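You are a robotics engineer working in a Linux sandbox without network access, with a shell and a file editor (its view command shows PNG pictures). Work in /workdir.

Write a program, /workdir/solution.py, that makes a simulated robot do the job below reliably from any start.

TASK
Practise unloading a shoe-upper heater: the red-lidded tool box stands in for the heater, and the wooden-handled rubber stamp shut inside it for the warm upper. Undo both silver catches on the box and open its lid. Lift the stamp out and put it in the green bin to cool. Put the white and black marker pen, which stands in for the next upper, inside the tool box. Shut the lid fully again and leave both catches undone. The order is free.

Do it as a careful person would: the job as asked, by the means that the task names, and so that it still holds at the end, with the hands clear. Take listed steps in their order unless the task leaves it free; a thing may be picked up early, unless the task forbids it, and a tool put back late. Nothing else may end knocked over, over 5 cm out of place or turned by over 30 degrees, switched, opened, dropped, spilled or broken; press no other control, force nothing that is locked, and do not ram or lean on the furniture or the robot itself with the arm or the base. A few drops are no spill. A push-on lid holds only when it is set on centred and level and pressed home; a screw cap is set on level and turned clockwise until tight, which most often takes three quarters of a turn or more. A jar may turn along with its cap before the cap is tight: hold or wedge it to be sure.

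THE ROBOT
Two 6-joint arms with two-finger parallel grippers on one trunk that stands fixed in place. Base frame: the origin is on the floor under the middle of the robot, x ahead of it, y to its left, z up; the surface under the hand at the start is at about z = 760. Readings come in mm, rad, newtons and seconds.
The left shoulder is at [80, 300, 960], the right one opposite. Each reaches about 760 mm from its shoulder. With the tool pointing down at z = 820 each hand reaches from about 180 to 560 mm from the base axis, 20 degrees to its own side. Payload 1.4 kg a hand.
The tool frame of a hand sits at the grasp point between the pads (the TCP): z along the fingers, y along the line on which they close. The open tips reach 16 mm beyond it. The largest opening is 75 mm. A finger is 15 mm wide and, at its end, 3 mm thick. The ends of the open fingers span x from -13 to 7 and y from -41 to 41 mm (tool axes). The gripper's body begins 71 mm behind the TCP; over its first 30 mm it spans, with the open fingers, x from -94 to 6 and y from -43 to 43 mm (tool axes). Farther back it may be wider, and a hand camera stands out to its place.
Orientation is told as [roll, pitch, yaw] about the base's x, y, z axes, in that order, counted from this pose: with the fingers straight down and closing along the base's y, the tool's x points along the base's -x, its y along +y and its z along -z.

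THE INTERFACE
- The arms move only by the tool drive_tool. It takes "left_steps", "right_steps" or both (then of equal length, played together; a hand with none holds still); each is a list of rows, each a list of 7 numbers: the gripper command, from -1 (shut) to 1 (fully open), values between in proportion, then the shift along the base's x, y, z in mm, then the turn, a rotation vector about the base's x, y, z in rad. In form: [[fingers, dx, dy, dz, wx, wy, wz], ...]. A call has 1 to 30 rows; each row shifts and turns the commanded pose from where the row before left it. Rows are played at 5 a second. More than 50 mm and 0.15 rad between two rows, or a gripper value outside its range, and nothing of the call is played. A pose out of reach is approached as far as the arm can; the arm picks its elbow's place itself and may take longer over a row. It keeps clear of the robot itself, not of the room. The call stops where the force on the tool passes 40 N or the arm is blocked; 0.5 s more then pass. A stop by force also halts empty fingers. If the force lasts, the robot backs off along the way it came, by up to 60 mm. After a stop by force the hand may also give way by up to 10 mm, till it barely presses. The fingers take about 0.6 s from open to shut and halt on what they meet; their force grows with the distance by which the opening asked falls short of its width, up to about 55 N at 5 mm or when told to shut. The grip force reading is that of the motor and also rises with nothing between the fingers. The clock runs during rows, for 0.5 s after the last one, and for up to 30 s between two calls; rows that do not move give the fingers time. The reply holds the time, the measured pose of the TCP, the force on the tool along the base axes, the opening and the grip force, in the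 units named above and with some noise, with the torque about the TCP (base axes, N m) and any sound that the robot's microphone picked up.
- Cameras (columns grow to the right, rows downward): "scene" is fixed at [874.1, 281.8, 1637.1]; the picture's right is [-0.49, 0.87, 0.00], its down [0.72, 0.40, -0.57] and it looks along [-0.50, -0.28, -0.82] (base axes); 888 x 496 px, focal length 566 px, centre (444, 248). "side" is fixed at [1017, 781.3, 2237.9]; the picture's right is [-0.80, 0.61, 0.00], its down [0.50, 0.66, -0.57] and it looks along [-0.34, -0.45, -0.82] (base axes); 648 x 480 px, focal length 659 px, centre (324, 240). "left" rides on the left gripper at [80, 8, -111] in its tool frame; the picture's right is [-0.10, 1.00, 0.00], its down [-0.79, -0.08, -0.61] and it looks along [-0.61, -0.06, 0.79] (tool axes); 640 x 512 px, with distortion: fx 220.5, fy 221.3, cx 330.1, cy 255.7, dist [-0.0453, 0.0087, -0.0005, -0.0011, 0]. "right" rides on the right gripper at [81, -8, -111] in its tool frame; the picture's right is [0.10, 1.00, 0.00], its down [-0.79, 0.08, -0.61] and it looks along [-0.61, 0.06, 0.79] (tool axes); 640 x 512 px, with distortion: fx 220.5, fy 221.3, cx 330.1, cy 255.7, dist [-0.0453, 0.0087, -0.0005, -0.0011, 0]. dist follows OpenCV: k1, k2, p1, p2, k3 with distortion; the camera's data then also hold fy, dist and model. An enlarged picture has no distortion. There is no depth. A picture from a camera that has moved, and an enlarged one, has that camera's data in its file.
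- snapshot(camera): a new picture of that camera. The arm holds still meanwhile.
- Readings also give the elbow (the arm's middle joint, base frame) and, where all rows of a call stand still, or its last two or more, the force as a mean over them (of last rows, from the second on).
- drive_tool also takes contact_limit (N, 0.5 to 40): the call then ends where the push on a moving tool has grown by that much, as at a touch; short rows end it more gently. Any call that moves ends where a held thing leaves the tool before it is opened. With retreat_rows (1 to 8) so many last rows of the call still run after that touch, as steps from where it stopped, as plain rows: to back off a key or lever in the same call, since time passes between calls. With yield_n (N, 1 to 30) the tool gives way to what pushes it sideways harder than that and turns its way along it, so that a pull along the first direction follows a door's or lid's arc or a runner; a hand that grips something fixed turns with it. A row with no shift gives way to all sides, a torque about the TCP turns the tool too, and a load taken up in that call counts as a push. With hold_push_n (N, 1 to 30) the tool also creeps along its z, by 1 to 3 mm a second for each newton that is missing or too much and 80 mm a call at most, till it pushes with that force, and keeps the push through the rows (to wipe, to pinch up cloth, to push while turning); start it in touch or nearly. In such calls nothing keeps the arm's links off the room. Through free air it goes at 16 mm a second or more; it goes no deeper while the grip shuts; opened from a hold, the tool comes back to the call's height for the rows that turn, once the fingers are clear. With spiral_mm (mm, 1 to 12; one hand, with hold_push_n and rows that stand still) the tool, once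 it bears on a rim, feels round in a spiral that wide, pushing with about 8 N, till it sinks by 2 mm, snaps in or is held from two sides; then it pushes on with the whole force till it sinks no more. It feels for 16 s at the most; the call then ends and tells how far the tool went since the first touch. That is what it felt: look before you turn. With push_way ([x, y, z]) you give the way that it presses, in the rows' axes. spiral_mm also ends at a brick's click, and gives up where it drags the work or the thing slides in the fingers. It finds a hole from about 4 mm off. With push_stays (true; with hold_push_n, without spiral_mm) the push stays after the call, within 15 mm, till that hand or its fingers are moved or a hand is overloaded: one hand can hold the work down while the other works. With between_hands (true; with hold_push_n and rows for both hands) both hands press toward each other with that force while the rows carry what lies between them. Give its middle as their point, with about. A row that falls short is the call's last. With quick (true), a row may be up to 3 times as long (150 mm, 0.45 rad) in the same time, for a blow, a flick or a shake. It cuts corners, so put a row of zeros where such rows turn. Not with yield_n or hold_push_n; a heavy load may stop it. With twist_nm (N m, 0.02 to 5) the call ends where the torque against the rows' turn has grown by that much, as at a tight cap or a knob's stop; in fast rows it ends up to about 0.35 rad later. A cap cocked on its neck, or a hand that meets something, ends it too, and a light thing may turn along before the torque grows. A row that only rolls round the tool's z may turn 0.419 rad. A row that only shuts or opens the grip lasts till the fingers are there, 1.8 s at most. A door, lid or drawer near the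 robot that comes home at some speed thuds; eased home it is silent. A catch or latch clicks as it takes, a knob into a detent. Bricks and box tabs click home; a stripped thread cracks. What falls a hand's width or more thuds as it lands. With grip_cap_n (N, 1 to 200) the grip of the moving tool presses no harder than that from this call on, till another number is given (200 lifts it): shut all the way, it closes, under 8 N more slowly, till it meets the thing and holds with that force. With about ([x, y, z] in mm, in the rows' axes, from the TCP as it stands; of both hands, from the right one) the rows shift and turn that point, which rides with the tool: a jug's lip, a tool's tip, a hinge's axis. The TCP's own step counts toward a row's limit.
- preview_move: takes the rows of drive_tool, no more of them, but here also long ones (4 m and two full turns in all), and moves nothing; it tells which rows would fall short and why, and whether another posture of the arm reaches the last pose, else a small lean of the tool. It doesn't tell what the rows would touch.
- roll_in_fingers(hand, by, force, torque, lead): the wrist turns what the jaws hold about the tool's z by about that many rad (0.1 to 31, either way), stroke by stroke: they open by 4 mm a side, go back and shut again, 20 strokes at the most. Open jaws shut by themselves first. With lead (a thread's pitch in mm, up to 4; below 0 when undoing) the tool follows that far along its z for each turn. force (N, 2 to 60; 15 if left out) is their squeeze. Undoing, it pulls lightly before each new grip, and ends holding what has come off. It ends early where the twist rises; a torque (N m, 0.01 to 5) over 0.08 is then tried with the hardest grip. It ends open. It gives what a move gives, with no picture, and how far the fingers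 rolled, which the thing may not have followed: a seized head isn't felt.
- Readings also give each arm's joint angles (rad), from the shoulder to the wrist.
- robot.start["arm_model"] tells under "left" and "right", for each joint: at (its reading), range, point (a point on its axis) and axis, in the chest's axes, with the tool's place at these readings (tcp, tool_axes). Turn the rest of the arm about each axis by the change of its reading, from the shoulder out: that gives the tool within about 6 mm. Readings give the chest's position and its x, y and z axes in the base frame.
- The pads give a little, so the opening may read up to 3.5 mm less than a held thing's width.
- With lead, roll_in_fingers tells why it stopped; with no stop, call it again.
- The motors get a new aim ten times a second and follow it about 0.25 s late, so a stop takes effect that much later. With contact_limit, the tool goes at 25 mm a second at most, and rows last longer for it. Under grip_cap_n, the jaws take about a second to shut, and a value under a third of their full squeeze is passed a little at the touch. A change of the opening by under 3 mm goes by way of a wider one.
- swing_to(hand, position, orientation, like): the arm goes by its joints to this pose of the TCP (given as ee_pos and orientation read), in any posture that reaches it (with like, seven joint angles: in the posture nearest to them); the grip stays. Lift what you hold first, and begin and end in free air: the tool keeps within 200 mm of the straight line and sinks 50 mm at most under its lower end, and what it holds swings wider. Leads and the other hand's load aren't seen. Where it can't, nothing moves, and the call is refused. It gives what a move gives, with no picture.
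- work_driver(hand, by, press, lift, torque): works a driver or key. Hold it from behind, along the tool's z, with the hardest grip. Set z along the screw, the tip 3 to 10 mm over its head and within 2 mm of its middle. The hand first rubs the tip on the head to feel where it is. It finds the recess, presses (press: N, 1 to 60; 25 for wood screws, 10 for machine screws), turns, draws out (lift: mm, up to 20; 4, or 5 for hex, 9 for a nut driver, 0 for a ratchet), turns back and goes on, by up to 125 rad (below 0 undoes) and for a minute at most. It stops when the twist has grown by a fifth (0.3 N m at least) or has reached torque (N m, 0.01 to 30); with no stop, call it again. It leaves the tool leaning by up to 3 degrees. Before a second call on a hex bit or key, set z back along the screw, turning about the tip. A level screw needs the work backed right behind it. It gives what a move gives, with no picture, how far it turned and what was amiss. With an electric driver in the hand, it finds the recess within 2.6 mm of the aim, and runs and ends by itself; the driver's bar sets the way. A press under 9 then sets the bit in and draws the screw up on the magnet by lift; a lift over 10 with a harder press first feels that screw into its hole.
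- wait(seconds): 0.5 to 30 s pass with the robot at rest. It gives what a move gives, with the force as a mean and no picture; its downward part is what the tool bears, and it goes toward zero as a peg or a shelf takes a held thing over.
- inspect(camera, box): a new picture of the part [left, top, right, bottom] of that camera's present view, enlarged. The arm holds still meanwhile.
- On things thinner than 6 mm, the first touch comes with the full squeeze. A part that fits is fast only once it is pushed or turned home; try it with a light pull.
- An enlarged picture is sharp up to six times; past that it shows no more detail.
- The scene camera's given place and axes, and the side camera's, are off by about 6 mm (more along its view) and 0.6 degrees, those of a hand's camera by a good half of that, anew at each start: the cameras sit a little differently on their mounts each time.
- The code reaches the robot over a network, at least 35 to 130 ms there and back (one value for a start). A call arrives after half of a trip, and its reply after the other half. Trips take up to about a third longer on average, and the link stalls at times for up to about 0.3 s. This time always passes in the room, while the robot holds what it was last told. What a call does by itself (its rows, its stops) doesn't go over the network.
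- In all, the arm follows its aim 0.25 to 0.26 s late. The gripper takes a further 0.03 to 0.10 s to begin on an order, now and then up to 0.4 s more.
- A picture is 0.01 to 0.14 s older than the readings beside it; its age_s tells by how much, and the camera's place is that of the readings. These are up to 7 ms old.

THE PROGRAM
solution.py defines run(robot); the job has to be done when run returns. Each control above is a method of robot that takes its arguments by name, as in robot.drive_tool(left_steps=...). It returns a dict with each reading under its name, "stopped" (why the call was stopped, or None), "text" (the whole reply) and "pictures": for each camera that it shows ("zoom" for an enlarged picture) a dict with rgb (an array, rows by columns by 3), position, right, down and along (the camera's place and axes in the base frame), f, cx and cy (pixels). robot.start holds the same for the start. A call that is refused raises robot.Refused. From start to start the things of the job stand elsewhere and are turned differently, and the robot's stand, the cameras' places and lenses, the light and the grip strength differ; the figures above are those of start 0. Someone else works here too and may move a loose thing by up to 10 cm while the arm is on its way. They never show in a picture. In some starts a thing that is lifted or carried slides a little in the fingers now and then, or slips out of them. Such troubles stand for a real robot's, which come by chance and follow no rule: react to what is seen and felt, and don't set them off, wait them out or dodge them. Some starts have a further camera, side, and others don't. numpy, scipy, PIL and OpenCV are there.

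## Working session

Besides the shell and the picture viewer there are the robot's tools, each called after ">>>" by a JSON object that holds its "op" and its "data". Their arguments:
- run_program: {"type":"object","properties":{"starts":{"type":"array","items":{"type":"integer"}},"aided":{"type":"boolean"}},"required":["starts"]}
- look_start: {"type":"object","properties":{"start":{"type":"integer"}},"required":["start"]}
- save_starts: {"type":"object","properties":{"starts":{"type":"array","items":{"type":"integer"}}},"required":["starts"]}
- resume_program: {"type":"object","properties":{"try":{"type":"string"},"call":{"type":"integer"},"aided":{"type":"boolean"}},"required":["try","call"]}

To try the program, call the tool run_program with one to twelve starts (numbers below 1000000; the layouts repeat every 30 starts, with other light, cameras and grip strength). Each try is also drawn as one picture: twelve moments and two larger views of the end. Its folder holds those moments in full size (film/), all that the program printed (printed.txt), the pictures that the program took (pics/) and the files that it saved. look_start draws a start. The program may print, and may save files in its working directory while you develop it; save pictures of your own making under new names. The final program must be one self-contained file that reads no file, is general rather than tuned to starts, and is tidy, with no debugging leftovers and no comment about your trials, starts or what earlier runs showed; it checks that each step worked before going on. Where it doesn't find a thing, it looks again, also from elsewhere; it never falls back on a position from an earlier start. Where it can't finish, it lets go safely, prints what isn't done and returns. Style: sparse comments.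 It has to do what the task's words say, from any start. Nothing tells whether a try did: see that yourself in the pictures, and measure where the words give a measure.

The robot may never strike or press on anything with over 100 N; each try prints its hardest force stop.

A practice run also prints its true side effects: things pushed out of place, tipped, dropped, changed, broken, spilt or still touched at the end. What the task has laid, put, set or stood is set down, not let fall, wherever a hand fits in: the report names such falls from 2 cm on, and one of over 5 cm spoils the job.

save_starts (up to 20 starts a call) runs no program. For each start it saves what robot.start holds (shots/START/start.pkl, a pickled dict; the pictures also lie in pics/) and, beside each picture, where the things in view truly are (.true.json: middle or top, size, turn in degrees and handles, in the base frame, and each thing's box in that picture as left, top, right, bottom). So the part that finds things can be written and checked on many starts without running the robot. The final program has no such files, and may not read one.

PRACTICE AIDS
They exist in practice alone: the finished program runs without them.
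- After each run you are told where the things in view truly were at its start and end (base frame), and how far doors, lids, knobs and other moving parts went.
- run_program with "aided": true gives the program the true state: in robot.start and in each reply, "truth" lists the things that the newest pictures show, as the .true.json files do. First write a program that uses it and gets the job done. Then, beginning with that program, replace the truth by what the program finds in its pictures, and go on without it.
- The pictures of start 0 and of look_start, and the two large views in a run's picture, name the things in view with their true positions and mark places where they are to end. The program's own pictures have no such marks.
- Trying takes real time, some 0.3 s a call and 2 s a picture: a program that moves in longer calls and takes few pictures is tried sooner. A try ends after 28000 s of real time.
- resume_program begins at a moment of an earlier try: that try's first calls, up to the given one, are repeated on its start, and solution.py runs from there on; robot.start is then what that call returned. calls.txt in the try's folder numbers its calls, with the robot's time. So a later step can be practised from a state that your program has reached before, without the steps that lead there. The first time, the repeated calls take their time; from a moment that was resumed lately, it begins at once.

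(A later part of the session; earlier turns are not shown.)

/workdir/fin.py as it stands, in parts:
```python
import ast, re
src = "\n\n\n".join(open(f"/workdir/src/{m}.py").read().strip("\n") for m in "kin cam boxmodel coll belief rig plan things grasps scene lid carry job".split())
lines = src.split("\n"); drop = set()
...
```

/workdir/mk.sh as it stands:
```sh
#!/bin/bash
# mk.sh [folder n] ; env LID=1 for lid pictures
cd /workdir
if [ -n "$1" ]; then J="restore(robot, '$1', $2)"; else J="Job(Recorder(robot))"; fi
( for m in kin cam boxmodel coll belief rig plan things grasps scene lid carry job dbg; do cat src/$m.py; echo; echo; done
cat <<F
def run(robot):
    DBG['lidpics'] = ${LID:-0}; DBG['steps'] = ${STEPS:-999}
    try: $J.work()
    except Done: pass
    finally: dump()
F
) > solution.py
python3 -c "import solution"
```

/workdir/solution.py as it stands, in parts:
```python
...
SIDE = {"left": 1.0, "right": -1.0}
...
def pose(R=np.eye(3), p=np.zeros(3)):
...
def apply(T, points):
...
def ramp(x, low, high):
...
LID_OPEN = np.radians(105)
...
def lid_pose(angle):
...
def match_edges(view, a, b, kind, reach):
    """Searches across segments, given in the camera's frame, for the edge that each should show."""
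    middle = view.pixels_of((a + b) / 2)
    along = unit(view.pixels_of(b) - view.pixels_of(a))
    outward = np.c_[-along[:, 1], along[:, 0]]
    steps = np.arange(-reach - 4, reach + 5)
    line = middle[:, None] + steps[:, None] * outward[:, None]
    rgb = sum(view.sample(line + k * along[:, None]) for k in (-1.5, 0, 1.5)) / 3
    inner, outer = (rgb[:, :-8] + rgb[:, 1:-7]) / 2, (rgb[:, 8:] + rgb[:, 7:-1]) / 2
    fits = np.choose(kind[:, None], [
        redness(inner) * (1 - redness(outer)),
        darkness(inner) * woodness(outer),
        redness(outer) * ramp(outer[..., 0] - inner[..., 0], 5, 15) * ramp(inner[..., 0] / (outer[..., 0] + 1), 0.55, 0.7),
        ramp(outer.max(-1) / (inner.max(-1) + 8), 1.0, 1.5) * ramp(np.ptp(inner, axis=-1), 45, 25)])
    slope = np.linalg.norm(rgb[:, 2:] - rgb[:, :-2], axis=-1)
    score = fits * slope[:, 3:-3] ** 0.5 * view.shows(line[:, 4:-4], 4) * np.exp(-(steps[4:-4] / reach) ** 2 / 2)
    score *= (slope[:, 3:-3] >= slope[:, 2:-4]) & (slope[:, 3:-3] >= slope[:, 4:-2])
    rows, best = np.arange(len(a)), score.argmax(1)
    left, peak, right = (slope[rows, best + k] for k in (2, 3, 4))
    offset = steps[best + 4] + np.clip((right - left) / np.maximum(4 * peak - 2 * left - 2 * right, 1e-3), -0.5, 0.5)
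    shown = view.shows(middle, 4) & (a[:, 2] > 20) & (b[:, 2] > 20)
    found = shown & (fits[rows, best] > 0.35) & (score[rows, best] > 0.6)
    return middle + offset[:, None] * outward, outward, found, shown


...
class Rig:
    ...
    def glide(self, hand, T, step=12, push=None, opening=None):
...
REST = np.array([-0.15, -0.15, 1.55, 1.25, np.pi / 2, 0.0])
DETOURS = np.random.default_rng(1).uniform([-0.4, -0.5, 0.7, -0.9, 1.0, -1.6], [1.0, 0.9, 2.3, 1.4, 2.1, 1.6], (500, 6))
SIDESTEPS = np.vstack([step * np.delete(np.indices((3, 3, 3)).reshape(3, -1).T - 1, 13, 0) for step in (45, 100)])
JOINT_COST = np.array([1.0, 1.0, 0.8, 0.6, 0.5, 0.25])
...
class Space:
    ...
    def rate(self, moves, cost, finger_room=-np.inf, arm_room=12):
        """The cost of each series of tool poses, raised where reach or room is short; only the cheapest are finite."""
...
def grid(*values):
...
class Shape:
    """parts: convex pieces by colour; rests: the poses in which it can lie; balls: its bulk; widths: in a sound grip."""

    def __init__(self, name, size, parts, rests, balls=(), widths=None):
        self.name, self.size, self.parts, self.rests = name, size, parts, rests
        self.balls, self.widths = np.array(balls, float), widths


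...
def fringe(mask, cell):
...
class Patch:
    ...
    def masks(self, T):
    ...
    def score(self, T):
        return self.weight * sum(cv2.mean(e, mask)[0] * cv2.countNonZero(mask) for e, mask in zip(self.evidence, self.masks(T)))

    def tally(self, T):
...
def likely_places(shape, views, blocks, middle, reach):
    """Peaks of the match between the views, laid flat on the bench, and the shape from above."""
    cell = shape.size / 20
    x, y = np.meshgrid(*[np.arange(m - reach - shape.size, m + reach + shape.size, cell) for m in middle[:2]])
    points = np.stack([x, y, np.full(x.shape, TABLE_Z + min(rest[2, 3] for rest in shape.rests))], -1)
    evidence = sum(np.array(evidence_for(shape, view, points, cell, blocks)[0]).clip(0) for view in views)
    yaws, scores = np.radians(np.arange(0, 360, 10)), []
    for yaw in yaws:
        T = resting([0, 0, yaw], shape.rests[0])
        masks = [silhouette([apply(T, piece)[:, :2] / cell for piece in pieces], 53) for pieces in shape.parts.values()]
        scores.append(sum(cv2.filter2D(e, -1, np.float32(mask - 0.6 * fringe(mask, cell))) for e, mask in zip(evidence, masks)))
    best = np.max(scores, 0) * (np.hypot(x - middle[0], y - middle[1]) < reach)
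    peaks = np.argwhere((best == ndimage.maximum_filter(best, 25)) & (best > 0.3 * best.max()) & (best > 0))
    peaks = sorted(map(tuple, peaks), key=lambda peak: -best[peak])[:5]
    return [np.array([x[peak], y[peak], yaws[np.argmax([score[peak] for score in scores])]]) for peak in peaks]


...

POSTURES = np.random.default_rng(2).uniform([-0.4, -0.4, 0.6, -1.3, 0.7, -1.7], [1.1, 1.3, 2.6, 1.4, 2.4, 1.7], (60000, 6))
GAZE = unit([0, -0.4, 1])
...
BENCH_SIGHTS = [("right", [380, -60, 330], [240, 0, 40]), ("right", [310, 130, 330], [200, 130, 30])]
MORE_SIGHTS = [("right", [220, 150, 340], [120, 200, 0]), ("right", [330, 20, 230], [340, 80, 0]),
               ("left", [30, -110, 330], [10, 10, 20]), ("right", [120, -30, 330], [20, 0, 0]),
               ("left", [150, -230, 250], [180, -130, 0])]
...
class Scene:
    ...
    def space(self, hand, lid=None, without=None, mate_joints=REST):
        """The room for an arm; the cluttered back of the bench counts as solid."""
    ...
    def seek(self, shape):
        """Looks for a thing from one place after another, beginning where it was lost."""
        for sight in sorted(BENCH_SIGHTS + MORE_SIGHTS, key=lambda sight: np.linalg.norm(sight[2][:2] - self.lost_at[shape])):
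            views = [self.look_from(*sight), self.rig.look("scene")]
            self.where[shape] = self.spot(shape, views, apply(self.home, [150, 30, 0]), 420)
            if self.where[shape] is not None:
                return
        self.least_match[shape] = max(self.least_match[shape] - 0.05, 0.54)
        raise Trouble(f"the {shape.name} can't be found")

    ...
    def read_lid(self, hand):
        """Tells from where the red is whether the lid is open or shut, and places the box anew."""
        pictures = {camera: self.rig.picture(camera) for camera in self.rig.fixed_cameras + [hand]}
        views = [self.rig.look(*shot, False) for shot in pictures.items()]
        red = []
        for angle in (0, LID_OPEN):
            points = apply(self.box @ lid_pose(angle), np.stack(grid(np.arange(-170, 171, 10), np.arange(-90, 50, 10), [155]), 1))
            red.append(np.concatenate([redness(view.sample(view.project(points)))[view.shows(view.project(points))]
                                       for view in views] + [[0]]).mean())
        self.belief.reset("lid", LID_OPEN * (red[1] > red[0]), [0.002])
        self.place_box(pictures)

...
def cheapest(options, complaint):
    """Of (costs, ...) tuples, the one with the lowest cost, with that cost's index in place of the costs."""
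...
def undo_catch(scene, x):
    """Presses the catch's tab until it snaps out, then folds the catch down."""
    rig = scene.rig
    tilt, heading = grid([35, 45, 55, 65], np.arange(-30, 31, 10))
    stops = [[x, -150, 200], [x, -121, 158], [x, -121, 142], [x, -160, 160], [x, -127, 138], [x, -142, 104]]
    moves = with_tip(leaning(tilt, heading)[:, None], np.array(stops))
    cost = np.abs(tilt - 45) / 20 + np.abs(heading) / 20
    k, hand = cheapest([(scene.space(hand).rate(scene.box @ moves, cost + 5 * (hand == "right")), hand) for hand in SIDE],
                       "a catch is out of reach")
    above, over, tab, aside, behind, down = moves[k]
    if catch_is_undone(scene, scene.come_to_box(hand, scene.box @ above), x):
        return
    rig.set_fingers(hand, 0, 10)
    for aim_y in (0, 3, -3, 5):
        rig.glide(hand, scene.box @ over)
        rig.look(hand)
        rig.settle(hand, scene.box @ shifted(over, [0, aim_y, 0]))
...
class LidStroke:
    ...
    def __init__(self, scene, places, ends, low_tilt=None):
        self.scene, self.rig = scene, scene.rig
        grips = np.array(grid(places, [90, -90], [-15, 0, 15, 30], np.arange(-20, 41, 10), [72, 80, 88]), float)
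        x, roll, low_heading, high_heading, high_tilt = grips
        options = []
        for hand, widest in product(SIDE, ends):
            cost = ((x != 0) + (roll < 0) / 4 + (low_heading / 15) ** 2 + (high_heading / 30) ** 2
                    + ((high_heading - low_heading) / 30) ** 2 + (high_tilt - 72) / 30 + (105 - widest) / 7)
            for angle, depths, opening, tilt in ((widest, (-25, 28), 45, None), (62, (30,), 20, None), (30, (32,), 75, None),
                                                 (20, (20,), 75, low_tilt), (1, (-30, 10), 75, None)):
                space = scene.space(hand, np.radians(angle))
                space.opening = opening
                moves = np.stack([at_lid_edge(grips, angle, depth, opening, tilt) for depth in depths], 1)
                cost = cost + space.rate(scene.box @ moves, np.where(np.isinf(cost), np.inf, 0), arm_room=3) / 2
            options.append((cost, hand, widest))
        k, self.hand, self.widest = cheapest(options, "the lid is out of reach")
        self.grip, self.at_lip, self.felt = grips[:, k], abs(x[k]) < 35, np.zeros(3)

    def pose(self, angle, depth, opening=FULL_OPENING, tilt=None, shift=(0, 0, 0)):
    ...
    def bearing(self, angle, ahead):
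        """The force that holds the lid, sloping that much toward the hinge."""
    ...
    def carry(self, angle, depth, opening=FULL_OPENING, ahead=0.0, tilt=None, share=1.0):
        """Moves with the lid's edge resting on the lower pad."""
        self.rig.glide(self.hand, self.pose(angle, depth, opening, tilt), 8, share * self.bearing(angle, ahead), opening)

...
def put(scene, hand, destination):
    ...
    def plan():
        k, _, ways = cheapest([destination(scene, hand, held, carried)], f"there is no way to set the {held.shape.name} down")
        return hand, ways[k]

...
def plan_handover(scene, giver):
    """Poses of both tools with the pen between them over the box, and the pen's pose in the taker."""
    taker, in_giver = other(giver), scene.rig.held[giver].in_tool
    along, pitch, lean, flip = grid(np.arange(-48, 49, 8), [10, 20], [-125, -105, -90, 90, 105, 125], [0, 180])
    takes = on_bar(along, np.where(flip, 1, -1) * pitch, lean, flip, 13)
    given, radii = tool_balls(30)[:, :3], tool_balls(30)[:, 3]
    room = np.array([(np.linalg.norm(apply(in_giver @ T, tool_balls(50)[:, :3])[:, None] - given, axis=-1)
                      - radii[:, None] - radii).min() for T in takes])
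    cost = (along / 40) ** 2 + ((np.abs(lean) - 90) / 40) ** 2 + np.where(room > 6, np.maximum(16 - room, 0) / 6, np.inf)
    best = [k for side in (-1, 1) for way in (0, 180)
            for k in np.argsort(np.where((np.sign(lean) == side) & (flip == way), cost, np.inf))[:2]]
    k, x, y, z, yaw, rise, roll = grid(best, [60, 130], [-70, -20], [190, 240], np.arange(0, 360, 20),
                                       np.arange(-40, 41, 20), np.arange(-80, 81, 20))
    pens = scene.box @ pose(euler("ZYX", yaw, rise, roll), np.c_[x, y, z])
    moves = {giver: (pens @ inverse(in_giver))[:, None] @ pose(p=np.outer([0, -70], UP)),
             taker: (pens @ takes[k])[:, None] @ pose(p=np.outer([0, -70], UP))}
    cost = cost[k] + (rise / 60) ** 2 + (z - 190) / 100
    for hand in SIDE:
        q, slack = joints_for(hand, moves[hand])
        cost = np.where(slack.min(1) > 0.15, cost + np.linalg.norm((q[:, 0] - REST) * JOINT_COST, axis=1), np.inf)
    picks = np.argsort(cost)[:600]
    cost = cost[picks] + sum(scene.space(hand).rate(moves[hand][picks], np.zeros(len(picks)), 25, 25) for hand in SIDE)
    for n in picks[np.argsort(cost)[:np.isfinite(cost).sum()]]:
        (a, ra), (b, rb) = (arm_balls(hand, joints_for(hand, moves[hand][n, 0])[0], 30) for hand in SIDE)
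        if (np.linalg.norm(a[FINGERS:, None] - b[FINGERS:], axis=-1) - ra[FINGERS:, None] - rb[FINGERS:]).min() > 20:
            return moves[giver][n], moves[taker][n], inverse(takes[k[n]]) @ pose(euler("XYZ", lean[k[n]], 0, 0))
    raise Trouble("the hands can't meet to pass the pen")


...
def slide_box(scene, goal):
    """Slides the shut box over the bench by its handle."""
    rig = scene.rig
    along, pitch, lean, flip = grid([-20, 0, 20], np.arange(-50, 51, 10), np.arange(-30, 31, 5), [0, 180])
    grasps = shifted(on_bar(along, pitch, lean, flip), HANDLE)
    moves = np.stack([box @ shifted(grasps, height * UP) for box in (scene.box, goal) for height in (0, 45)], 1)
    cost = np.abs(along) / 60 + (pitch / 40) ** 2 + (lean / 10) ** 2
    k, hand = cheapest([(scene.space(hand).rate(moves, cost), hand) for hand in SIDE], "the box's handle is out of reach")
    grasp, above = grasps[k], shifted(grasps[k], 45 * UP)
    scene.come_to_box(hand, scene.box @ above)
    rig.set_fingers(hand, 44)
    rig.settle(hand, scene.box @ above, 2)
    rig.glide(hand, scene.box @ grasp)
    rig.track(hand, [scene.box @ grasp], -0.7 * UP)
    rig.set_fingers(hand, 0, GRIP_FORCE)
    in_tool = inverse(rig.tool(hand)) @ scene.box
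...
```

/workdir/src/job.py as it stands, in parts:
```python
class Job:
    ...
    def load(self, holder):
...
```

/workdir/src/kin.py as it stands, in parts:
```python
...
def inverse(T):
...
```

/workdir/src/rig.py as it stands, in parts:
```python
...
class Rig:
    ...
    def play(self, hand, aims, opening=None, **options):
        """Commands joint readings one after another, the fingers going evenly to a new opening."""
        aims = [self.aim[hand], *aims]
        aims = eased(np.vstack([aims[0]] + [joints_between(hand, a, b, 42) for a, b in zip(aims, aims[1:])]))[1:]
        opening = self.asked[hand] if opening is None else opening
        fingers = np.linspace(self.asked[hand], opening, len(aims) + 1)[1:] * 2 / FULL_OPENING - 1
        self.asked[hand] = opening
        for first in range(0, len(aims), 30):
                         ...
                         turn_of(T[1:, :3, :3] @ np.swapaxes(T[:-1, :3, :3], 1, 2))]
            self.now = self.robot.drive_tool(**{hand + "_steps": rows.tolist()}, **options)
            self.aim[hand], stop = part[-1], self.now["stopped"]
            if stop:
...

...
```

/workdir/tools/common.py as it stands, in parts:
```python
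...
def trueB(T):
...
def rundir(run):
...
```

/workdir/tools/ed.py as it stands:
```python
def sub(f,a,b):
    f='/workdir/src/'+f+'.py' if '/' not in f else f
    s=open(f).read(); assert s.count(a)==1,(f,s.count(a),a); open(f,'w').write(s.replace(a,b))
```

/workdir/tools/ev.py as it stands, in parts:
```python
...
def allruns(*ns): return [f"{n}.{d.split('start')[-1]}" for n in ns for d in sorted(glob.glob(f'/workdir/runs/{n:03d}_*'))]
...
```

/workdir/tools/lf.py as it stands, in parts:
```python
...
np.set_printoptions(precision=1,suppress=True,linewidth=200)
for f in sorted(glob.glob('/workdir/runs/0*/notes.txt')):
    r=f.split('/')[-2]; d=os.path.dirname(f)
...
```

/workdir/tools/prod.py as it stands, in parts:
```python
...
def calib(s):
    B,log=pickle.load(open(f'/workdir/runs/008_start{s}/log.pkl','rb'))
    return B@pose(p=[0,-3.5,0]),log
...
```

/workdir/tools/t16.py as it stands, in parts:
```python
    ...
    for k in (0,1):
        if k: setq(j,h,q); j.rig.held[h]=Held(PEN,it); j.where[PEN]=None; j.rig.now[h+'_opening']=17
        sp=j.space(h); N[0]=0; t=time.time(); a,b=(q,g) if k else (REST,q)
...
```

```bash
cd /workdir/tools; cat > e3.py <<'E'
from ed import *
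sub('boxmodel','''5, 15) * ramp(inner[..., 0] / (outer''','''5, 15)
        * ramp(inner[..., 0] / (outer''')
sub('things','rests: the poses in which it can lie;','rests: the poses it can lie in;')
sub('things','''        return self.weight * sum(cv2.mean(e, mask)[0] * cv2.countNonZero(mask) for e, mask in zip(self.evidence, self.masks(T)))''',
'''        return self.weight * sum(cv2.mean(e, mask)[0] * cv2.countNonZero(mask)
                                 for e, mask in zip(self.evidence, self.masks(T)))''')
sub('things','''        scores.append(sum(cv2.filter2D(e, -1, np.float32(mask - 0.6 * fringe(mask, cell))) for e, mask in zip(evidence, masks)))''',
'''        kernels = [np.float32(mask - 0.6 * fringe(mask, cell)) for mask in masks]
        scores.append(sum(cv2.filter2D(e, -1, kernel) for e, kernel in zip(evidence, kernels)))''')
sub('scene','''uniform([-0.4, -0.4, 0.6, -1.3, 0.7, -1.7], [1.1''','''uniform(
    [-0.4, -0.4, 0.6, -1.3, 0.7, -1.7], [1.1''')
sub('scene','''        for sight in sorted(BENCH_SIGHTS + MORE_SIGHTS, key=lambda sight: np.linalg.norm(sight[2][:2] - self.lost_at[shape])):''',
'''        lost_at = self.lost_at[shape]
        for sight in sorted(BENCH_SIGHTS + MORE_SIGHTS, key=lambda sight: np.linalg.norm(sight[2][:2] - lost_at)):''')
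sub('scene','''        red = []
        for angle in (0, LID_OPEN):
            points = apply(self.box @ lid_pose(angle), np.stack(grid(np.arange(-170, 171, 10), np.arange(-90, 50, 10), [155]), 1))
''','''        red, on_lid = [], np.stack(grid(np.arange(-170, 171, 10), np.arange(-90, 50, 10), [155]), 1)
        for angle in (0, LID_OPEN):
            points = apply(self.box @ lid_pose(angle), on_lid)
''')
sub('lid','''    k, hand = cheapest([(scene.space(hand).rate(scene.box @ moves, cost + 5 * (hand == "right")), hand) for hand in SIDE],
                       "a catch is out of reach")''','''    options = [(scene.space(hand).rate(scene.box @ moves, cost + 5 * (hand == "right")), hand) for hand in SIDE]
    k, hand = cheapest(options, "a catch is out of reach")''')
sub('lid','''            for angle, depths, opening, tilt in ((widest, (-25, 28), 45, None), (62, (30,), 20, None), (30, (32,), 75, None),
                                                 (20, (20,), 75, low_tilt), (1, (-30, 10), 75, None)):
''','''            stages = ((widest, (-25, 28), 45, None), (62, (30,), 20, None), (30, (32,), 75, None),
                      (20, (20,), 75, low_tilt), (1, (-30, 10), 75, None))
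            for angle, depths, opening, tilt in stages:
''')
sub('lid','''        self.rig.glide(self.hand, self.pose(angle, depth, opening, tilt), 8, share * self.bearing(angle, ahead), opening)''',
'''        push = share * self.bearing(angle, ahead)
        self.rig.glide(self.hand, self.pose(angle, depth, opening, tilt), 8, push, opening)''')
sub('carry','''        k, _, ways = cheapest([destination(scene, hand, held, carried)], f"there''','''        option = destination(scene, hand, held, carried)
        k, _, ways = cheapest([option], f"there''')
sub('carry','''    cost = (along / 40) ** 2 + ((np.abs(lean) - 90) / 40) ** 2 + np.where(room > 6, np.maximum(16 - room, 0) / 6, np.inf)''',
'''    tight = np.where(room > 6, np.maximum(16 - room, 0) / 6, np.inf)
    cost = (along / 40) ** 2 + ((np.abs(lean) - 90) / 40) ** 2 + tight''')
sub('carry','''    k, hand = cheapest([(scene.space(hand).rate(moves, cost), hand) for hand in SIDE], "the box's''','''    options = [(scene.space(hand).rate(moves, cost), hand) for hand in SIDE]
    k, hand = cheapest(options, "the box's''')
E
python3 e3.py; cd ..; python3 fin.py; awk 'length>120' solution.py; ./mk.sh
```

```text
(no output)
```

>>> {"op": "run_program", "data": {"starts": [1050,1051,1052,1054,1063,1068,1077,1078], "aided": true}}

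```text
start 1050: the program ran to its end; ended at 528 s after 291 calls; force stops 0; side effects: none; picture: runs/046_start1050/film.png
truly, at the start (base frame, mm): left tool box catch middle [574.0, 220.0, 880.0], turned to 0.1 degrees (shut 0.0, open 80.0); right tool box catch middle [416.0, 62.0, 880.0], turned to 0.1 degrees (shut 0.0, open 80.0); tool box lid middle [575.0, 62.0, 927.0], turned to -0.0 degrees (shut 0.0, open 105.0); rubber stamp middle [541.0, 25.0, 803.0], turned -135.0 degrees; counting bin middle [359.0, -173.0, 795.0], turned -143.0 degrees; marker pen middle [551.0, -180.0, 769.0], turned -131.0 degrees; tool box middle [575.0, 62.0, 821.0], turned -135.0 degrees; ink pad middle [438.0, -368.0, 768.0], turned -135.0 degrees; battery fan speed dial middle [582.0, -469.0, 807.0], turned to 0.0 degrees (shut 0.0, open 120.0); paper packing slip middle [161.0, -210.0, 760.0], its own corners [[173.0, -120.0, 761.0], [72.0, -228.0, 760.0], [148.0, -300.0, 760.0], [249.0, -192.0, 761.0]], 100% lying open; battery fan middle [576.0, -539.0, 959.0], turned 175.0 degrees; battery fan vanes middle [579.0, -497.0, 1025.0], turned to 0.0 degrees (shut 0.0, open 180.0); reject bin middle [732.0, -414.0, 805.0], turned -135.0 degrees; rusty small nut middle [728.0, -438.0, 769.0], turned -90.0 degrees; small washer middle [778.0, -273.0, 765.0], turned -106.0 degrees; small washer middle [788.0, -302.0, 765.0], turned -113.0 degrees
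truly, at the end (base frame, mm): left tool box catch middle [569.0, 228.0, 854.0], turned to 80.0 degrees (shut 0.0, open 80.0); right tool box catch middle [410.0, 71.0, 854.0], turned to 80.0 degrees (shut 0.0, open 80.0); tool box lid middle [578.0, 60.0, 927.0], turned to -0.0 degrees (shut 0.0, open 105.0); rubber stamp middle [356.0, -175.0, 803.0], turned -176.0 degrees; counting bin middle [359.0, -173.0, 795.0], turned -143.0 degrees; tool box middle [577.0, 61.0, 821.0], turned -135.0 degrees; battery fan vanes middle [579.0, -497.0, 1025.0], turned to 0.0 degrees (shut 0.0, open 180.0); ink pad middle [438.0, -368.0, 768.0], turned -135.0 degrees; battery fan middle [576.0, -539.0, 959.0], turned 175.0 degrees; battery fan speed dial middle [582.0, -469.0, 807.0], turned to 0.0 degrees (shut 0.0, open 120.0); paper packing slip middle [161.0, -210.0, 760.0], its own corners [[173.0, -120.0, 761.0], [72.0, -228.0, 760.0], [148.0, -300.0, 760.0], [249.0, -192.0, 761.0]], 100% lying open
truly, parts that move: left tool box catch turns from 0 (shut) to 80 (open) degrees: 0.1 at the start, 0 to 80 on the way, 80 at the end; right tool box catch turns from 0 (shut) to 80 (open) degrees: 0.1 at the start, 0 to 80 on the way, 80 at the end; tool box lid turns from 0 (shut) to 105 (open) degrees: -0 at the start, -0 to 105 on the way, -0 at the end; battery fan speed dial turns from 0 (shut) to 120 (open) degrees: 0 at the start, 0 to 0 on the way, 0 at the end; battery fan vanes turns from 0 (shut) to 180 (open) degrees: 0 at the start, 0 to 0 on the way, 0 at the end

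start 1051: the program ran to its end; ended at 527 s after 295 calls; force stops 0; side effects: none; picture: runs/046_start1051/film.png
truly, at the start (base frame, mm): left tool box catch middle [574.0, 220.0, 880.0], turned to 0.1 degrees (shut 0.0, open 80.0); right tool box catch middle [416.0, 62.0, 880.0], turned to 0.1 degrees (shut 0.0, open 80.0); tool box lid middle [575.0, 62.0, 927.0], turned to -0.0 degrees (shut 0.0, open 105.0); rubber stamp middle [541.0, 25.0, 803.0], turned -135.0 degrees; counting bin middle [304.0, -107.0, 795.0], turned -14.0 degrees; marker pen middle [588.0, -157.0, 769.0], turned -138.0 degrees; tool box middle [575.0, 62.0, 821.0], turned -135.0 degrees; ink pad middle [438.0, -368.0, 768.0], turned -135.0 degrees; battery fan speed dial middle [582.0, -469.0, 807.0], turned to 0.0 degrees (shut 0.0, open 120.0); paper packing slip middle [161.0, -210.0, 760.0], its own corners [[173.0, -120.0, 761.0], [72.0, -228.0, 760.0], [148.0, -300.0, 760.0], [249.0, -192.0, 761.0]], 100% lying open; battery fan middle [576.0, -539.0, 959.0], turned 175.0 degrees; battery fan vanes middle [579.0, -497.0, 1025.0], turned to 0.0 degrees (shut 0.0, open 180.0); reject bin middle [732.0, -414.0, 805.0], turned -135.0 degrees; rusty small nut middle [728.0, -438.0, 769.0], turned -90.0 degrees; rusty lock nut middle [746.0, -400.0, 770.0], turned -115.0 degrees; small washer middle [778.0, -273.0, 765.0], turned -106.0 degrees
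truly, at the end (base frame, mm): left tool box catch middle [566.0, 229.0, 854.0], turned to 80.0 degrees (shut 0.0, open 80.0); right tool box catch middle [408.0, 70.0, 854.0], turned to 80.0 degrees (shut 0.0, open 80.0); tool box lid middle [576.0, 61.0, 927.0], turned to -0.0 degrees (shut 0.0, open 105.0); rubber stamp middle [302.0, -101.0, 803.0], turned -170.0 degrees; counting bin middle [304.0, -107.0, 795.0], turned -14.0 degrees; tool box middle [576.0, 62.0, 821.0], turned -135.0 degrees; battery fan vanes middle [579.0, -497.0, 1025.0], turned to 0.0 degrees (shut 0.0, open 180.0); ink pad middle [438.0, -368.0, 768.0], turned -135.0 degrees; battery fan middle [576.0, -539.0, 959.0], turned 175.0 degrees; battery fan speed dial middle [582.0, -469.0, 807.0], turned to 0.0 degrees (shut 0.0, open 120.0); paper packing slip middle [161.0, -210.0, 760.0], its own corners [[173.0, -120.0, 761.0], [72.0, -228.0, 760.0], [148.0, -300.0, 760.0], [249.0, -192.0, 761.0]], 100% lying open
truly, parts that move: left tool box catch turns from 0 (shut) to 80 (open) degrees: 0.1 at the start, 0 to 80 on the way, 80 at the end; right tool box catch turns from 0 (shut) to 80 (open) degrees: 0.1 at the start, 0 to 80 on the way, 80 at the end; tool box lid turns from 0 (shut) to 105 (open) degrees: -0 at the start, -0 to 105 on the way, -0 at the end; battery fan speed dial turns from 0 (shut) to 120 (open) degrees: 0 at the start, 0 to 0 on the way, 0 at the end; battery fan vanes turns from 0 (shut) to 180 (open) degrees: 0 at the start, 0 to 0 on the way, 0 at the end

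start 1052: the program ran to its end; ended at 524 s after 283 calls; force stops 0; side effects: none; picture: runs/046_start1052/film.png
truly, at the start (base frame, mm): left tool box catch middle [539.0, 256.0, 880.0], turned to 0.1 degrees (shut 0.0, open 80.0); right tool box catch middle [381.0, 97.0, 880.0], turned to 0.1 degrees (shut 0.0, open 80.0); tool box lid middle [539.0, 97.0, 927.0], turned to -0.0 degrees (shut 0.0, open 105.0); rubber stamp middle [506.0, 60.0, 803.0], turned -135.0 degrees; counting bin middle [293.0, -103.0, 795.0], turned 14.0 degrees; marker pen middle [538.0, -134.0, 769.0], turned 35.0 degrees; tool box middle [539.0, 97.0, 821.0], turned -135.0 degrees; ink pad middle [403.0, -332.0, 768.0], turned -135.0 degrees; battery fan speed dial middle [547.0, -433.0, 807.0], turned to 0.0 degrees (shut 0.0, open 120.0); battery fan middle [541.0, -503.0, 959.0], turned 175.0 degrees; battery fan vanes middle [544.0, -462.0, 1025.0], turned to 0.0 degrees (shut 0.0, open 180.0); paper packing slip middle [125.0, -175.0, 760.0], its own corners [[137.0, -85.0, 761.0], [36.0, -193.0, 760.0], [113.0, -265.0, 760.0], [214.0, -156.0, 761.0]], 100% lying open; reject bin middle [697.0, -378.0, 805.0], turned -135.0 degrees; rusty small nut middle [693.0, -403.0, 769.0], turned -90.0 degrees; small washer middle [743.0, -238.0, 765.0], turned -106.0 degrees; small washer middle [753.0, -267.0, 765.0], turned -113.0 degrees
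truly, at the end (base frame, mm): left tool box catch middle [521.0, 272.0, 854.0], turned to 80.0 degrees (shut 0.0, open 80.0); right tool box catch middle [364.0, 111.0, 854.0], turned to 80.0 degrees (shut 0.0, open 80.0); tool box lid middle [532.0, 104.0, 927.0], turned to -0.0 degrees (shut 0.0, open 105.0); rubber stamp middle [292.0, -102.0, 803.0], turned -163.0 degrees; counting bin middle [293.0, -103.0, 795.0], turned 14.0 degrees; tool box middle [532.0, 104.0, 821.0], turned -134.0 degrees; battery fan vanes middle [544.0, -462.0, 1025.0], turned to 0.0 degrees (shut 0.0, open 180.0); ink pad middle [403.0, -332.0, 768.0], turned -135.0 degrees; battery fan middle [541.0, -503.0, 959.0], turned 175.0 degrees; battery fan speed dial middle [547.0, -433.0, 807.0], turned to 0.0 degrees (shut 0.0, open 120.0); paper packing slip middle [125.0, -175.0, 760.0], its own corners [[137.0, -85.0, 761.0], [36.0, -193.0, 760.0], [113.0, -265.0, 760.0], [214.0, -156.0, 761.0]], 100% lying open
truly, parts that move: left tool box catch turns from 0 (shut) to 80 (open) degrees: 0.1 at the start, 0 to 80 on the way, 80 at the end; right tool box catch turns from 0 (shut) to 80 (open) degrees: 0.1 at the start, 0 to 80 on the way, 80 at the end; tool box lid turns from 0 (shut) to 105 (open) degrees: -0 at the start, -0 to 105 on the way, -0 at the end; battery fan speed dial turns from 0 (shut) to 120 (open) degrees: 0 at the start, 0 to 0 on the way, 0 at the end; battery fan vanes turns from 0 (shut) to 180 (open) degrees: 0 at the start, 0 to 0 on the way, 0 at the end

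start 1054: the program ran to its end; ended at 418 s after 261 calls; force stops 0; side effects: none; picture: runs/046_start1054/film.png
truly, at the start (base frame, mm): left tool box catch middle [500.0, 212.0, 880.0], turned to 0.1 degrees (shut 0.0, open 80.0); right tool box catch middle [500.0, -12.0, 880.0], turned to 0.1 degrees (shut 0.0, open 80.0); tool box lid middle [613.0, 100.0, 927.0], turned to -0.0 degrees (shut 0.0, open 105.0); counting bin middle [514.0, -222.0, 795.0], turned -16.0 degrees; marker pen middle [717.0, -194.0, 769.0], turned 87.0 degrees; tool box middle [612.0, 100.0, 821.0], turned -90.0 degrees; paper packing slip middle [512.0, -385.0, 760.0], its own corners [[457.0, -313.0, 761.0], [462.0, -461.0, 760.0], [567.0, -457.0, 760.0], [562.0, -309.0, 761.0]], 100% lying open; washer middle [683.0, 514.0, 772.0], turned -119.0 degrees; washer middle [709.0, 522.0, 772.0], turned 106.0 degrees; washer middle [737.0, 523.0, 772.0], turned 103.0 degrees; ink pad middle [820.0, -300.0, 768.0], turned -90.0 degrees; washer middle [721.0, 554.0, 770.0], turned 23.0 degrees; washer middle [705.0, 581.0, 771.0], turned 153.0 degrees; washer middle [770.0, 516.0, 772.0], turned -175.0 degrees; washer middle [753.0, 547.0, 771.0], turned -28.0 degrees; steel washer basin middle [768.0, 526.0, 780.0], turned -90.0 degrees
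truly, at the end (base frame, mm): left tool box catch middle [489.0, 211.0, 854.0], turned to 80.0 degrees (shut 0.0, open 80.0); right tool box catch middle [490.0, -13.0, 854.0], turned to 80.0 degrees (shut 0.0, open 80.0); tool box lid middle [615.0, 99.0, 927.0], turned to -0.0 degrees (shut 0.0, open 105.0); rubber stamp middle [525.0, -212.0, 805.0], turned -56.0 degrees; counting bin middle [514.0, -222.0, 795.0], turned -16.0 degrees; tool box middle [615.0, 99.0, 821.0], turned -90.0 degrees; paper packing slip middle [512.0, -385.0, 760.0], its own corners [[457.0, -313.0, 761.0], [462.0, -461.0, 760.0], [567.0, -457.0, 760.0], [562.0, -309.0, 761.0]], 100% lying open
truly, parts that move: left tool box catch turns from 0 (shut) to 80 (open) degrees: 0.1 at the start, 0 to 80 on the way, 80 at the end; right tool box catch turns from 0 (shut) to 80 (open) degrees: 0.1 at the start, 0 to 80 on the way, 80 at the end; tool box lid turns from 0 (shut) to 105 (open) degrees: -0 at the start, -0 to 105 on the way, -0 at the end; battery fan vanes turns from 0 (shut) to 180 (open) degrees: 0 at the start, 0 to 0 on the way, 0 at the end; battery fan speed dial turns from 0 (shut) to 120 (open) degrees: 0 at the start, 0 to 0 on the way, 0 at the end

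start 1063: the program ran to its end; ended at 576 s after 309 calls; force stops 0; side effects: none; picture: runs/046_start1063/film.png
truly, at the start (base frame, mm): left tool box catch middle [504.0, 220.0, 880.0], turned to 0.1 degrees (shut 0.0, open 80.0); right tool box catch middle [345.0, 62.0, 880.0], turned to 0.1 degrees (shut 0.0, open 80.0); tool box lid middle [504.0, 62.0, 927.0], turned to -0.0 degrees (shut 0.0, open 105.0); counting bin middle [291.0, -165.0, 795.0], turned -57.0 degrees; marker pen middle [506.0, -213.0, 769.0], turned 51.0 degrees; tool box middle [504.0, 62.0, 821.0], turned -135.0 degrees; ink pad middle [368.0, -368.0, 768.0], turned -135.0 degrees; battery fan speed dial middle [511.0, -469.0, 807.0], turned to 0.0 degrees (shut 0.0, open 120.0); battery fan middle [505.0, -539.0, 959.0], turned 175.0 degrees; battery fan vanes middle [509.0, -497.0, 1025.0], turned to 0.0 degrees (shut 0.0, open 180.0); reject bin middle [661.0, -414.0, 805.0], turned -135.0 degrees; rusty small nut middle [658.0, -438.0, 769.0], turned -90.0 degrees; small washer middle [717.0, -302.0, 765.0], turned -113.0 degrees; paper packing slip middle [90.0, -210.0, 760.0], its own corners [[102.0, -120.0, 761.0], [1.0, -228.0, 760.0], [78.0, -300.0, 760.0], [179.0, -192.0, 761.0]], 100% lying open; small washer middle [736.0, -292.0, 766.0], turned -105.0 degrees; small washer middle [745.0, -311.0, 766.0], turned -84.0 degrees
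truly, at the end (base frame, mm): left tool box catch middle [482.0, 238.0, 854.0], turned to 80.0 degrees (shut 0.0, open 80.0); right tool box catch middle [326.0, 78.0, 854.0], turned to 80.0 degrees (shut 0.0, open 80.0); tool box lid middle [495.0, 70.0, 927.0], turned to -0.0 degrees (shut 0.0, open 105.0); rubber stamp middle [288.0, -166.0, 803.0], turned -139.0 degrees; counting bin middle [291.0, -165.0, 795.0], turned -57.0 degrees; tool box middle [494.0, 71.0, 821.0], turned -134.0 degrees; battery fan vanes middle [509.0, -497.0, 1025.0], turned to 0.0 degrees (shut 0.0, open 180.0); ink pad middle [368.0, -368.0, 768.0], turned -135.0 degrees; battery fan middle [505.0, -539.0, 959.0], turned 175.0 degrees; battery fan speed dial middle [511.0, -469.0, 807.0], turned to 0.0 degrees (shut 0.0, open 120.0); paper packing slip middle [90.0, -210.0, 760.0], its own corners [[102.0, -120.0, 761.0], [1.0, -228.0, 760.0], [78.0, -300.0, 760.0], [179.0, -192.0, 761.0]], 100% lying open; reject bin middle [661.0, -414.0, 805.0], turned -135.0 degrees
truly, parts that move: left tool box catch turns from 0 (shut) to 80 (open) degrees: 0.1 at the start, -0 to 80 on the way, 80 at the end; right tool box catch turns from 0 (shut) to 80 (open) degrees: 0.1 at the start, 0 to 80 on the way, 80 at the end; tool box lid turns from 0 (shut) to 105 (open) degrees: -0 at the start, -0 to 105 on the way, -0 at the end; battery fan speed dial turns from 0 (shut) to 120 (open) degrees: 0 at the start, 0 to 0 on the way, 0 at the end; battery fan vanes turns from 0 (shut) to 180 (open) degrees: 0 at the start, 0 to 0 on the way, 0 at the end

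start 1068: the program ran to its end; ended at 515 s after 287 calls; force stops 0; side effects: none; picture: runs/046_start1068/film.png
truly, at the start (base frame, mm): left tool box catch middle [610.0, 256.0, 880.0], turned to 0.1 degrees (shut 0.0, open 80.0); right tool box catch middle [451.0, 97.0, 880.0], turned to 0.1 degrees (shut 0.0, open 80.0); tool box lid middle [610.0, 97.0, 927.0], turned to -0.0 degrees (shut 0.0, open 105.0); rubber stamp middle [576.0, 60.0, 803.0], turned -135.0 degrees; counting bin middle [348.0, -66.0, 795.0], turned -55.0 degrees; marker pen middle [642.0, -177.0, 769.0], turned 161.0 degrees; tool box middle [610.0, 97.0, 821.0], turned -135.0 degrees; ink pad middle [474.0, -332.0, 768.0], turned -135.0 degrees; paper packing slip middle [196.0, -175.0, 760.0], its own corners [[208.0, -85.0, 761.0], [107.0, -193.0, 760.0], [184.0, -265.0, 760.0], [285.0, -156.0, 761.0]], 100% lying open; battery fan speed dial middle [617.0, -433.0, 807.0], turned to 0.0 degrees (shut 0.0, open 120.0); battery fan middle [611.0, -503.0, 959.0], turned 175.0 degrees; battery fan vanes middle [615.0, -462.0, 1025.0], turned to 0.0 degrees (shut 0.0, open 180.0); reject bin middle [767.0, -378.0, 805.0], turned -135.0 degrees; rusty small nut middle [764.0, -403.0, 769.0], turned -90.0 degrees; small washer middle [823.0, -267.0, 765.0], turned -113.0 degrees
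truly, at the end (base frame, mm): left tool box catch middle [608.0, 257.0, 854.0], turned to 80.0 degrees (shut 0.0, open 80.0); right tool box catch middle [453.0, 95.0, 854.0], turned to 80.0 degrees (shut 0.0, open 80.0); tool box lid middle [621.0, 89.0, 927.0], turned to -0.0 degrees (shut 0.0, open 105.0); rubber stamp middle [348.0, -62.0, 803.0], turned -159.0 degrees; counting bin middle [347.0, -66.0, 795.0], turned -55.0 degrees; tool box middle [621.0, 90.0, 821.0], turned -134.0 degrees; battery fan vanes middle [615.0, -462.0, 1025.0], turned to 0.0 degrees (shut 0.0, open 180.0); ink pad middle [474.0, -332.0, 768.0], turned -135.0 degrees; battery fan middle [611.0, -503.0, 959.0], turned 175.0 degrees; paper packing slip middle [196.0, -175.0, 760.0], its own corners [[208.0, -85.0, 761.0], [107.0, -193.0, 760.0], [184.0, -265.0, 760.0], [285.0, -156.0, 761.0]], 100% lying open; battery fan speed dial middle [617.0, -433.0, 807.0], turned to 0.0 degrees (shut 0.0, open 120.0)
truly, parts that move: left tool box catch turns from 0 (shut) to 80 (open) degrees: 0.1 at the start, 0 to 80 on the way, 80 at the end; right tool box catch turns from 0 (shut) to 80 (open) degrees: 0.1 at the start, 0 to 80 on the way, 80 at the end; tool box lid turns from 0 (shut) to 105 (open) degrees: -0 at the start, -0 to 105 on the way, -0 at the end; battery fan speed dial turns from 0 (shut) to 120 (open) degrees: 0 at the start, 0 to 0 on the way, 0 at the end; battery fan vanes turns from 0 (shut) to 180 (open) degrees: 0 at the start, 0 to 0 on the way, 0 at the end

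start 1077: the program ran to its end; ended at 587 s after 340 calls; force stops 0; side effects: none; picture: runs/046_start1077/film.png
truly, at the start (base frame, mm): left tool box catch middle [450.0, 162.0, 880.0], turned to 0.1 degrees (shut 0.0, open 80.0); right tool box catch middle [450.0, -62.0, 880.0], turned to 0.1 degrees (shut 0.0, open 80.0); tool box lid middle [563.0, 50.0, 927.0], turned to -0.0 degrees (shut 0.0, open 105.0); counting bin middle [486.0, -267.0, 795.0], turned -129.0 degrees; marker pen middle [735.0, -92.0, 769.0], turned -125.0 degrees; tool box middle [562.0, 50.0, 821.0], turned -90.0 degrees; paper packing slip middle [462.0, -435.0, 760.0], its own corners [[407.0, -363.0, 761.0], [412.0, -511.0, 760.0], [517.0, -507.0, 760.0], [512.0, -359.0, 761.0]], 100% lying open; ink pad middle [770.0, -350.0, 768.0], turned -90.0 degrees; washer middle [633.0, 464.0, 772.0], turned -119.0 degrees; washer middle [667.0, 449.0, 770.0], turned -127.0 degrees; washer middle [639.0, 503.0, 768.0], turned -152.0 degrees; washer middle [659.0, 472.0, 772.0], turned 106.0 degrees; washer middle [644.0, 508.0, 770.0], turned -50.0 degrees; washer middle [691.0, 417.0, 771.0], turned 115.0 degrees; washer middle [671.0, 504.0, 770.0], turned 23.0 degrees; washer middle [698.0, 444.0, 768.0], turned -146.0 degrees
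truly, at the end (base frame, mm): left tool box catch middle [428.0, 171.0, 854.0], turned to 80.0 degrees (shut 0.0, open 80.0); right tool box catch middle [431.0, -53.0, 854.0], turned to 80.0 degrees (shut 0.0, open 80.0); tool box lid middle [555.0, 61.0, 927.0], turned to -0.0 degrees (shut 0.0, open 105.0); rubber stamp middle [481.0, -266.0, 803.0], turned -89.0 degrees; counting bin middle [485.0, -267.0, 795.0], turned -129.0 degrees; tool box middle [555.0, 61.0, 821.0], turned -89.0 degrees; paper packing slip middle [462.0, -435.0, 760.0], its own corners [[407.0, -363.0, 761.0], [412.0, -511.0, 760.0], [517.0, -507.0, 760.0], [512.0, -359.0, 761.0]], 100% lying open
truly, parts that move: left tool box catch turns from 0 (shut) to 80 (open) degrees: 0.1 at the start, 0 to 80 on the way, 80 at the end; right tool box catch turns from 0 (shut) to 80 (open) degrees: 0.1 at the start, 0 to 80 on the way, 80 at the end; tool box lid turns from 0 (shut) to 105 (open) degrees: -0 at the start, -0 to 105 on the way, -0 at the end; battery fan vanes turns from 0 (shut) to 180 (open) degrees: 0 at the start, 0 to 0 on the way, 0 at the end; battery fan speed dial turns from 0 (shut) to 120 (open) degrees: 0 at the start, 0 to 0 on the way, 0 at the end

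start 1078: the program ran to its end; ended at 567 s after 308 calls; force stops 1, the hardest at 40 N; side effects: none; picture: runs/046_start1078/film.png
truly, at the start (base frame, mm): left tool box catch middle [574.0, 150.0, 880.0], turned to 0.1 degrees (shut 0.0, open 80.0); right tool box catch middle [416.0, -9.0, 880.0], turned to 0.1 degrees (shut 0.0, open 80.0); tool box lid middle [575.0, -9.0, 927.0], turned to -0.0 degrees (shut 0.0, open 105.0); counting bin middle [292.0, -155.0, 795.0], turned 33.0 degrees; marker pen middle [597.0, -308.0, 769.0], turned 135.0 degrees; tool box middle [575.0, -9.0, 821.0], turned -135.0 degrees; ink pad middle [438.0, -438.0, 768.0], turned -135.0 degrees; paper packing slip middle [161.0, -281.0, 760.0], its own corners [[173.0, -191.0, 761.0], [72.0, -299.0, 760.0], [148.0, -371.0, 760.0], [249.0, -262.0, 761.0]], 100% lying open; battery fan speed dial middle [582.0, -540.0, 807.0], turned to 0.0 degrees (shut 0.0, open 120.0); battery fan vanes middle [579.0, -568.0, 1025.0], turned to 0.0 degrees (shut 0.0, open 180.0); battery fan middle [576.0, -609.0, 959.0], turned 175.0 degrees; reject bin middle [732.0, -484.0, 805.0], turned -135.0 degrees; rusty small nut middle [728.0, -509.0, 769.0], turned -90.0 degrees; small washer middle [788.0, -373.0, 765.0], turned -113.0 degrees; small washer middle [807.0, -362.0, 766.0], turned -105.0 degrees; small washer middle [810.0, -341.0, 765.0], turned -88.0 degrees
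truly, at the end (base frame, mm): left tool box catch middle [560.0, 162.0, 854.0], turned to 80.0 degrees (shut 0.0, open 80.0); right tool box catch middle [402.0, 4.0, 854.0], turned to 80.0 degrees (shut 0.0, open 80.0); tool box lid middle [570.0, -6.0, 927.0], turned to -0.0 degrees (shut 0.0, open 105.0); rubber stamp middle [294.0, -155.0, 803.0], turned 77.0 degrees; counting bin middle [292.0, -155.0, 795.0], turned 33.0 degrees; tool box middle [569.0, -5.0, 821.0], turned -135.0 degrees; battery fan vanes middle [579.0, -568.0, 1025.0], turned to 0.0 degrees (shut 0.0, open 180.0); ink pad middle [438.0, -438.0, 768.0], turned -135.0 degrees; paper packing slip middle [161.0, -281.0, 760.0], its own corners [[173.0, -191.0, 761.0], [72.0, -299.0, 760.0], [148.0, -371.0, 760.0], [249.0, -262.0, 761.0]], 100% lying open; battery fan middle [576.0, -609.0, 959.0], turned 175.0 degrees; battery fan speed dial middle [582.0, -540.0, 807.0], turned to 0.0 degrees (shut 0.0, open 120.0)
truly, parts that move: left tool box catch turns from 0 (shut) to 80 (open) degrees: 0.1 at the start, 0 to 80 on the way, 80 at the end; right tool box catch turns from 0 (shut) to 80 (open) degrees: 0.1 at the start, 0 to 80 on the way, 80 at the end; tool box lid turns from 0 (shut) to 105 (open) degrees: -0 at the start, -0 to 105 on the way, -0 at the end; battery fan speed dial turns from 0 (shut) to 120 (open) degrees: 0 at the start, 0 to 0 on the way, 0 at the end; battery fan vanes turns from 0 (shut) to 180 (open) degrees: 0 at the start, 0 to 0 on the way, 0 at the end
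```

```bash
cd /workdir/tools; cat > rs.py <<'E'
from ev import *
import re
for run in allruns(*eval(sys.argv[1]+',')):
    d=rundir(run); L=pickle.load(open(d+'/log.pkl','rb')); T={}; pen=[]
    for c in L['calls']:
        for t in c[2].get('truth',[]):
            T[t['name']]=t
            if t['name']=='marker pen' and 'tool box' in T and 'tool box lid' in T: pen.append(apply(inverse(trueB(T)),t['centre']).round())
    N=open(d+'/notes.txt').read().split('\n')
    pad=[l.split('err')[-1] for l in N if 'survey ink pad' in l]
    # carried extents
    B=L['views'][-1]['box']; ext=[]
    for h in SIDE:
        P=[]; prev=None
        for name,kw,c in L['calls']:
            if name=='drive_tool' and h+'_steps' in kw and prev is not None and 9<prev[h+'_opening']<40 and kw[h+'_steps'][0][0]<-.99:
                P+=list(apply(inverse(B),np.array(prev[h+'_ee_pos'])+np.cumsum(np.array(kw[h+'_steps'])[:,1:4],0)))
            if h+'_opening' in c: prev=c
        P=np.array(P)
        if len(P): ext.append(f"{h[0]} {P.min(0).round()}..{P.max(0).round()}")
    print(run,'pen',pen[-1] if pen else None,'pad',pad,*ext,[re.sub(r'\s+',' ',l)[:60] for l in N if 'TROUBLE' in l],[l.split()[0]+':'+re.sub(r"[^a-z ]",'',l.split('heard')[1])[:14] for l in N if 'heard' in l and 'click' not in l])
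E
python3 rs.py 43,45,46
```

```text
43.177 pen [16. 11. 14.] pad [] l [-119.  -88.   11.]..[ 59. 176. 330.] r [ 50. -85.  16.]..[471. 150. 246.] [] ['301: thud']
43.54 pen [59. 37. 13.] pad [] l [-94. -11. -10.]..[113.  83. 294.] r [ 48. -91.  24.]..[415. 169. 309.] [] []
43.61 pen [-11.  13.  14.] pad [] l [ -6. -98.  17.]..[338. 169. 342.] r [132. -87.   5.]..[376. 171. 283.] ['57 TROUBLE stopped in row 1 (right hand): the force on the t', '208 TROUBLE stopped in row 9 (right hand): the held thing le'] ['291: thud']
43.62 pen [ 28. -10.  12.] pad [] l [  3. -54.  11.]..[322. 167. 354.] r [ 80. -77.   9.]..[329. 185. 251.] [] []
43.63 pen [39. -5. 12.] pad [] l [-33. -36.  30.]..[321. 168. 361.] r [149. -31.  28.]..[360. 164. 291.] [] []
43.65 pen [45. 32. 13.] pad [] l [-54.  -5.   4.]..[ 96. 126. 327.] r [ 20. -65.  31.]..[384.  88. 324.] [] ['236: thud']
43.68 pen [38.  1. 14.] pad [] l [-35. -72.  19.]..[327. 170. 348.] r [149. -25.  31.]..[283. 232. 582.] [] ['230: thud']
43.73 pen [-1. -1. 12.] pad [] l [ -2. -56.  11.]..[329. 175. 385.] r [101. -73.  30.]..[400. 205. 284.] [] ['230: thud']
45.1020 pen [34.  7. 14.] pad [] l [-41. -30.   9.]..[328. 170. 357.] r [144. -31.  29.]..[421. 169. 251.] ['168 TROUBLE stopped in row 9 (right hand): the held thing le', '189 TROUBLE stopped in row 10 (right hand): the held thing l'] []
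46.1050 pen [36.  6. 14.] pad [' [-3.8  4.7  0. ] yaw 0'] l [-37. -36.  25.]..[329. 170. 358.] r [146. -30.  19.]..[395. 196. 306.] [] ['269: thud']
46.1051 pen [-11.  24.  14.] pad [' [7.6 2.9 0. ] yaw -0'] l [-24. -85.  22.]..[317. 172. 337.] r [ 131. -102.    5.]..[367. 173. 288.] [] ['273: thud']
46.1052 pen [ 55. -19.  12.] pad [' [5.6 0.1 0. ] yaw 0'] l [-26. -95.  11.]..[329. 170. 354.] r [147. -87.  11.]..[393. 189. 200.] [] []
46.1054 pen [10. 25. 12.] pad [' [-1.4  3.1  0. ] yaw -0'] l [ -3. -60.  25.]..[161. 159. 367.] r [  44. -108.   31.]..[404. 105. 255.] [] []
46.1063 pen [ -7. -20.  12.] pad [' [-5.2  7.1  0. ] yaw 0'] l [-49. -39.  17.]..[332. 181. 391.] r [  1. -84.  14.]..[390. 211. 295.] [] []
46.1068 pen [40. 24. 14.] pad [' [-5.5 -3.5  0. ] yaw 0'] l [ -5. -92.  17.]..[294. 176. 342.] r [146. -35.  19.]..[358. 181. 222.] [] ['264: thud']
46.1077 pen [ 9. 18. 14.] pad [' [12.3  2.4  0. ] yaw -0'] l [-121.  -99.   11.]..[ 60. 180. 330.] r [ 49. -90.  11.]..[462. 143. 279.] [] ['318: thud']
46.1078 pen [35. 23. 12.] pad [' [ 7.8 -2.1  0. ] yaw 0'] l [ -7. -24.  12.]..[193.  68. 312.] r [  -1. -184.   18.]..[381. 178. 389.] [] []
```

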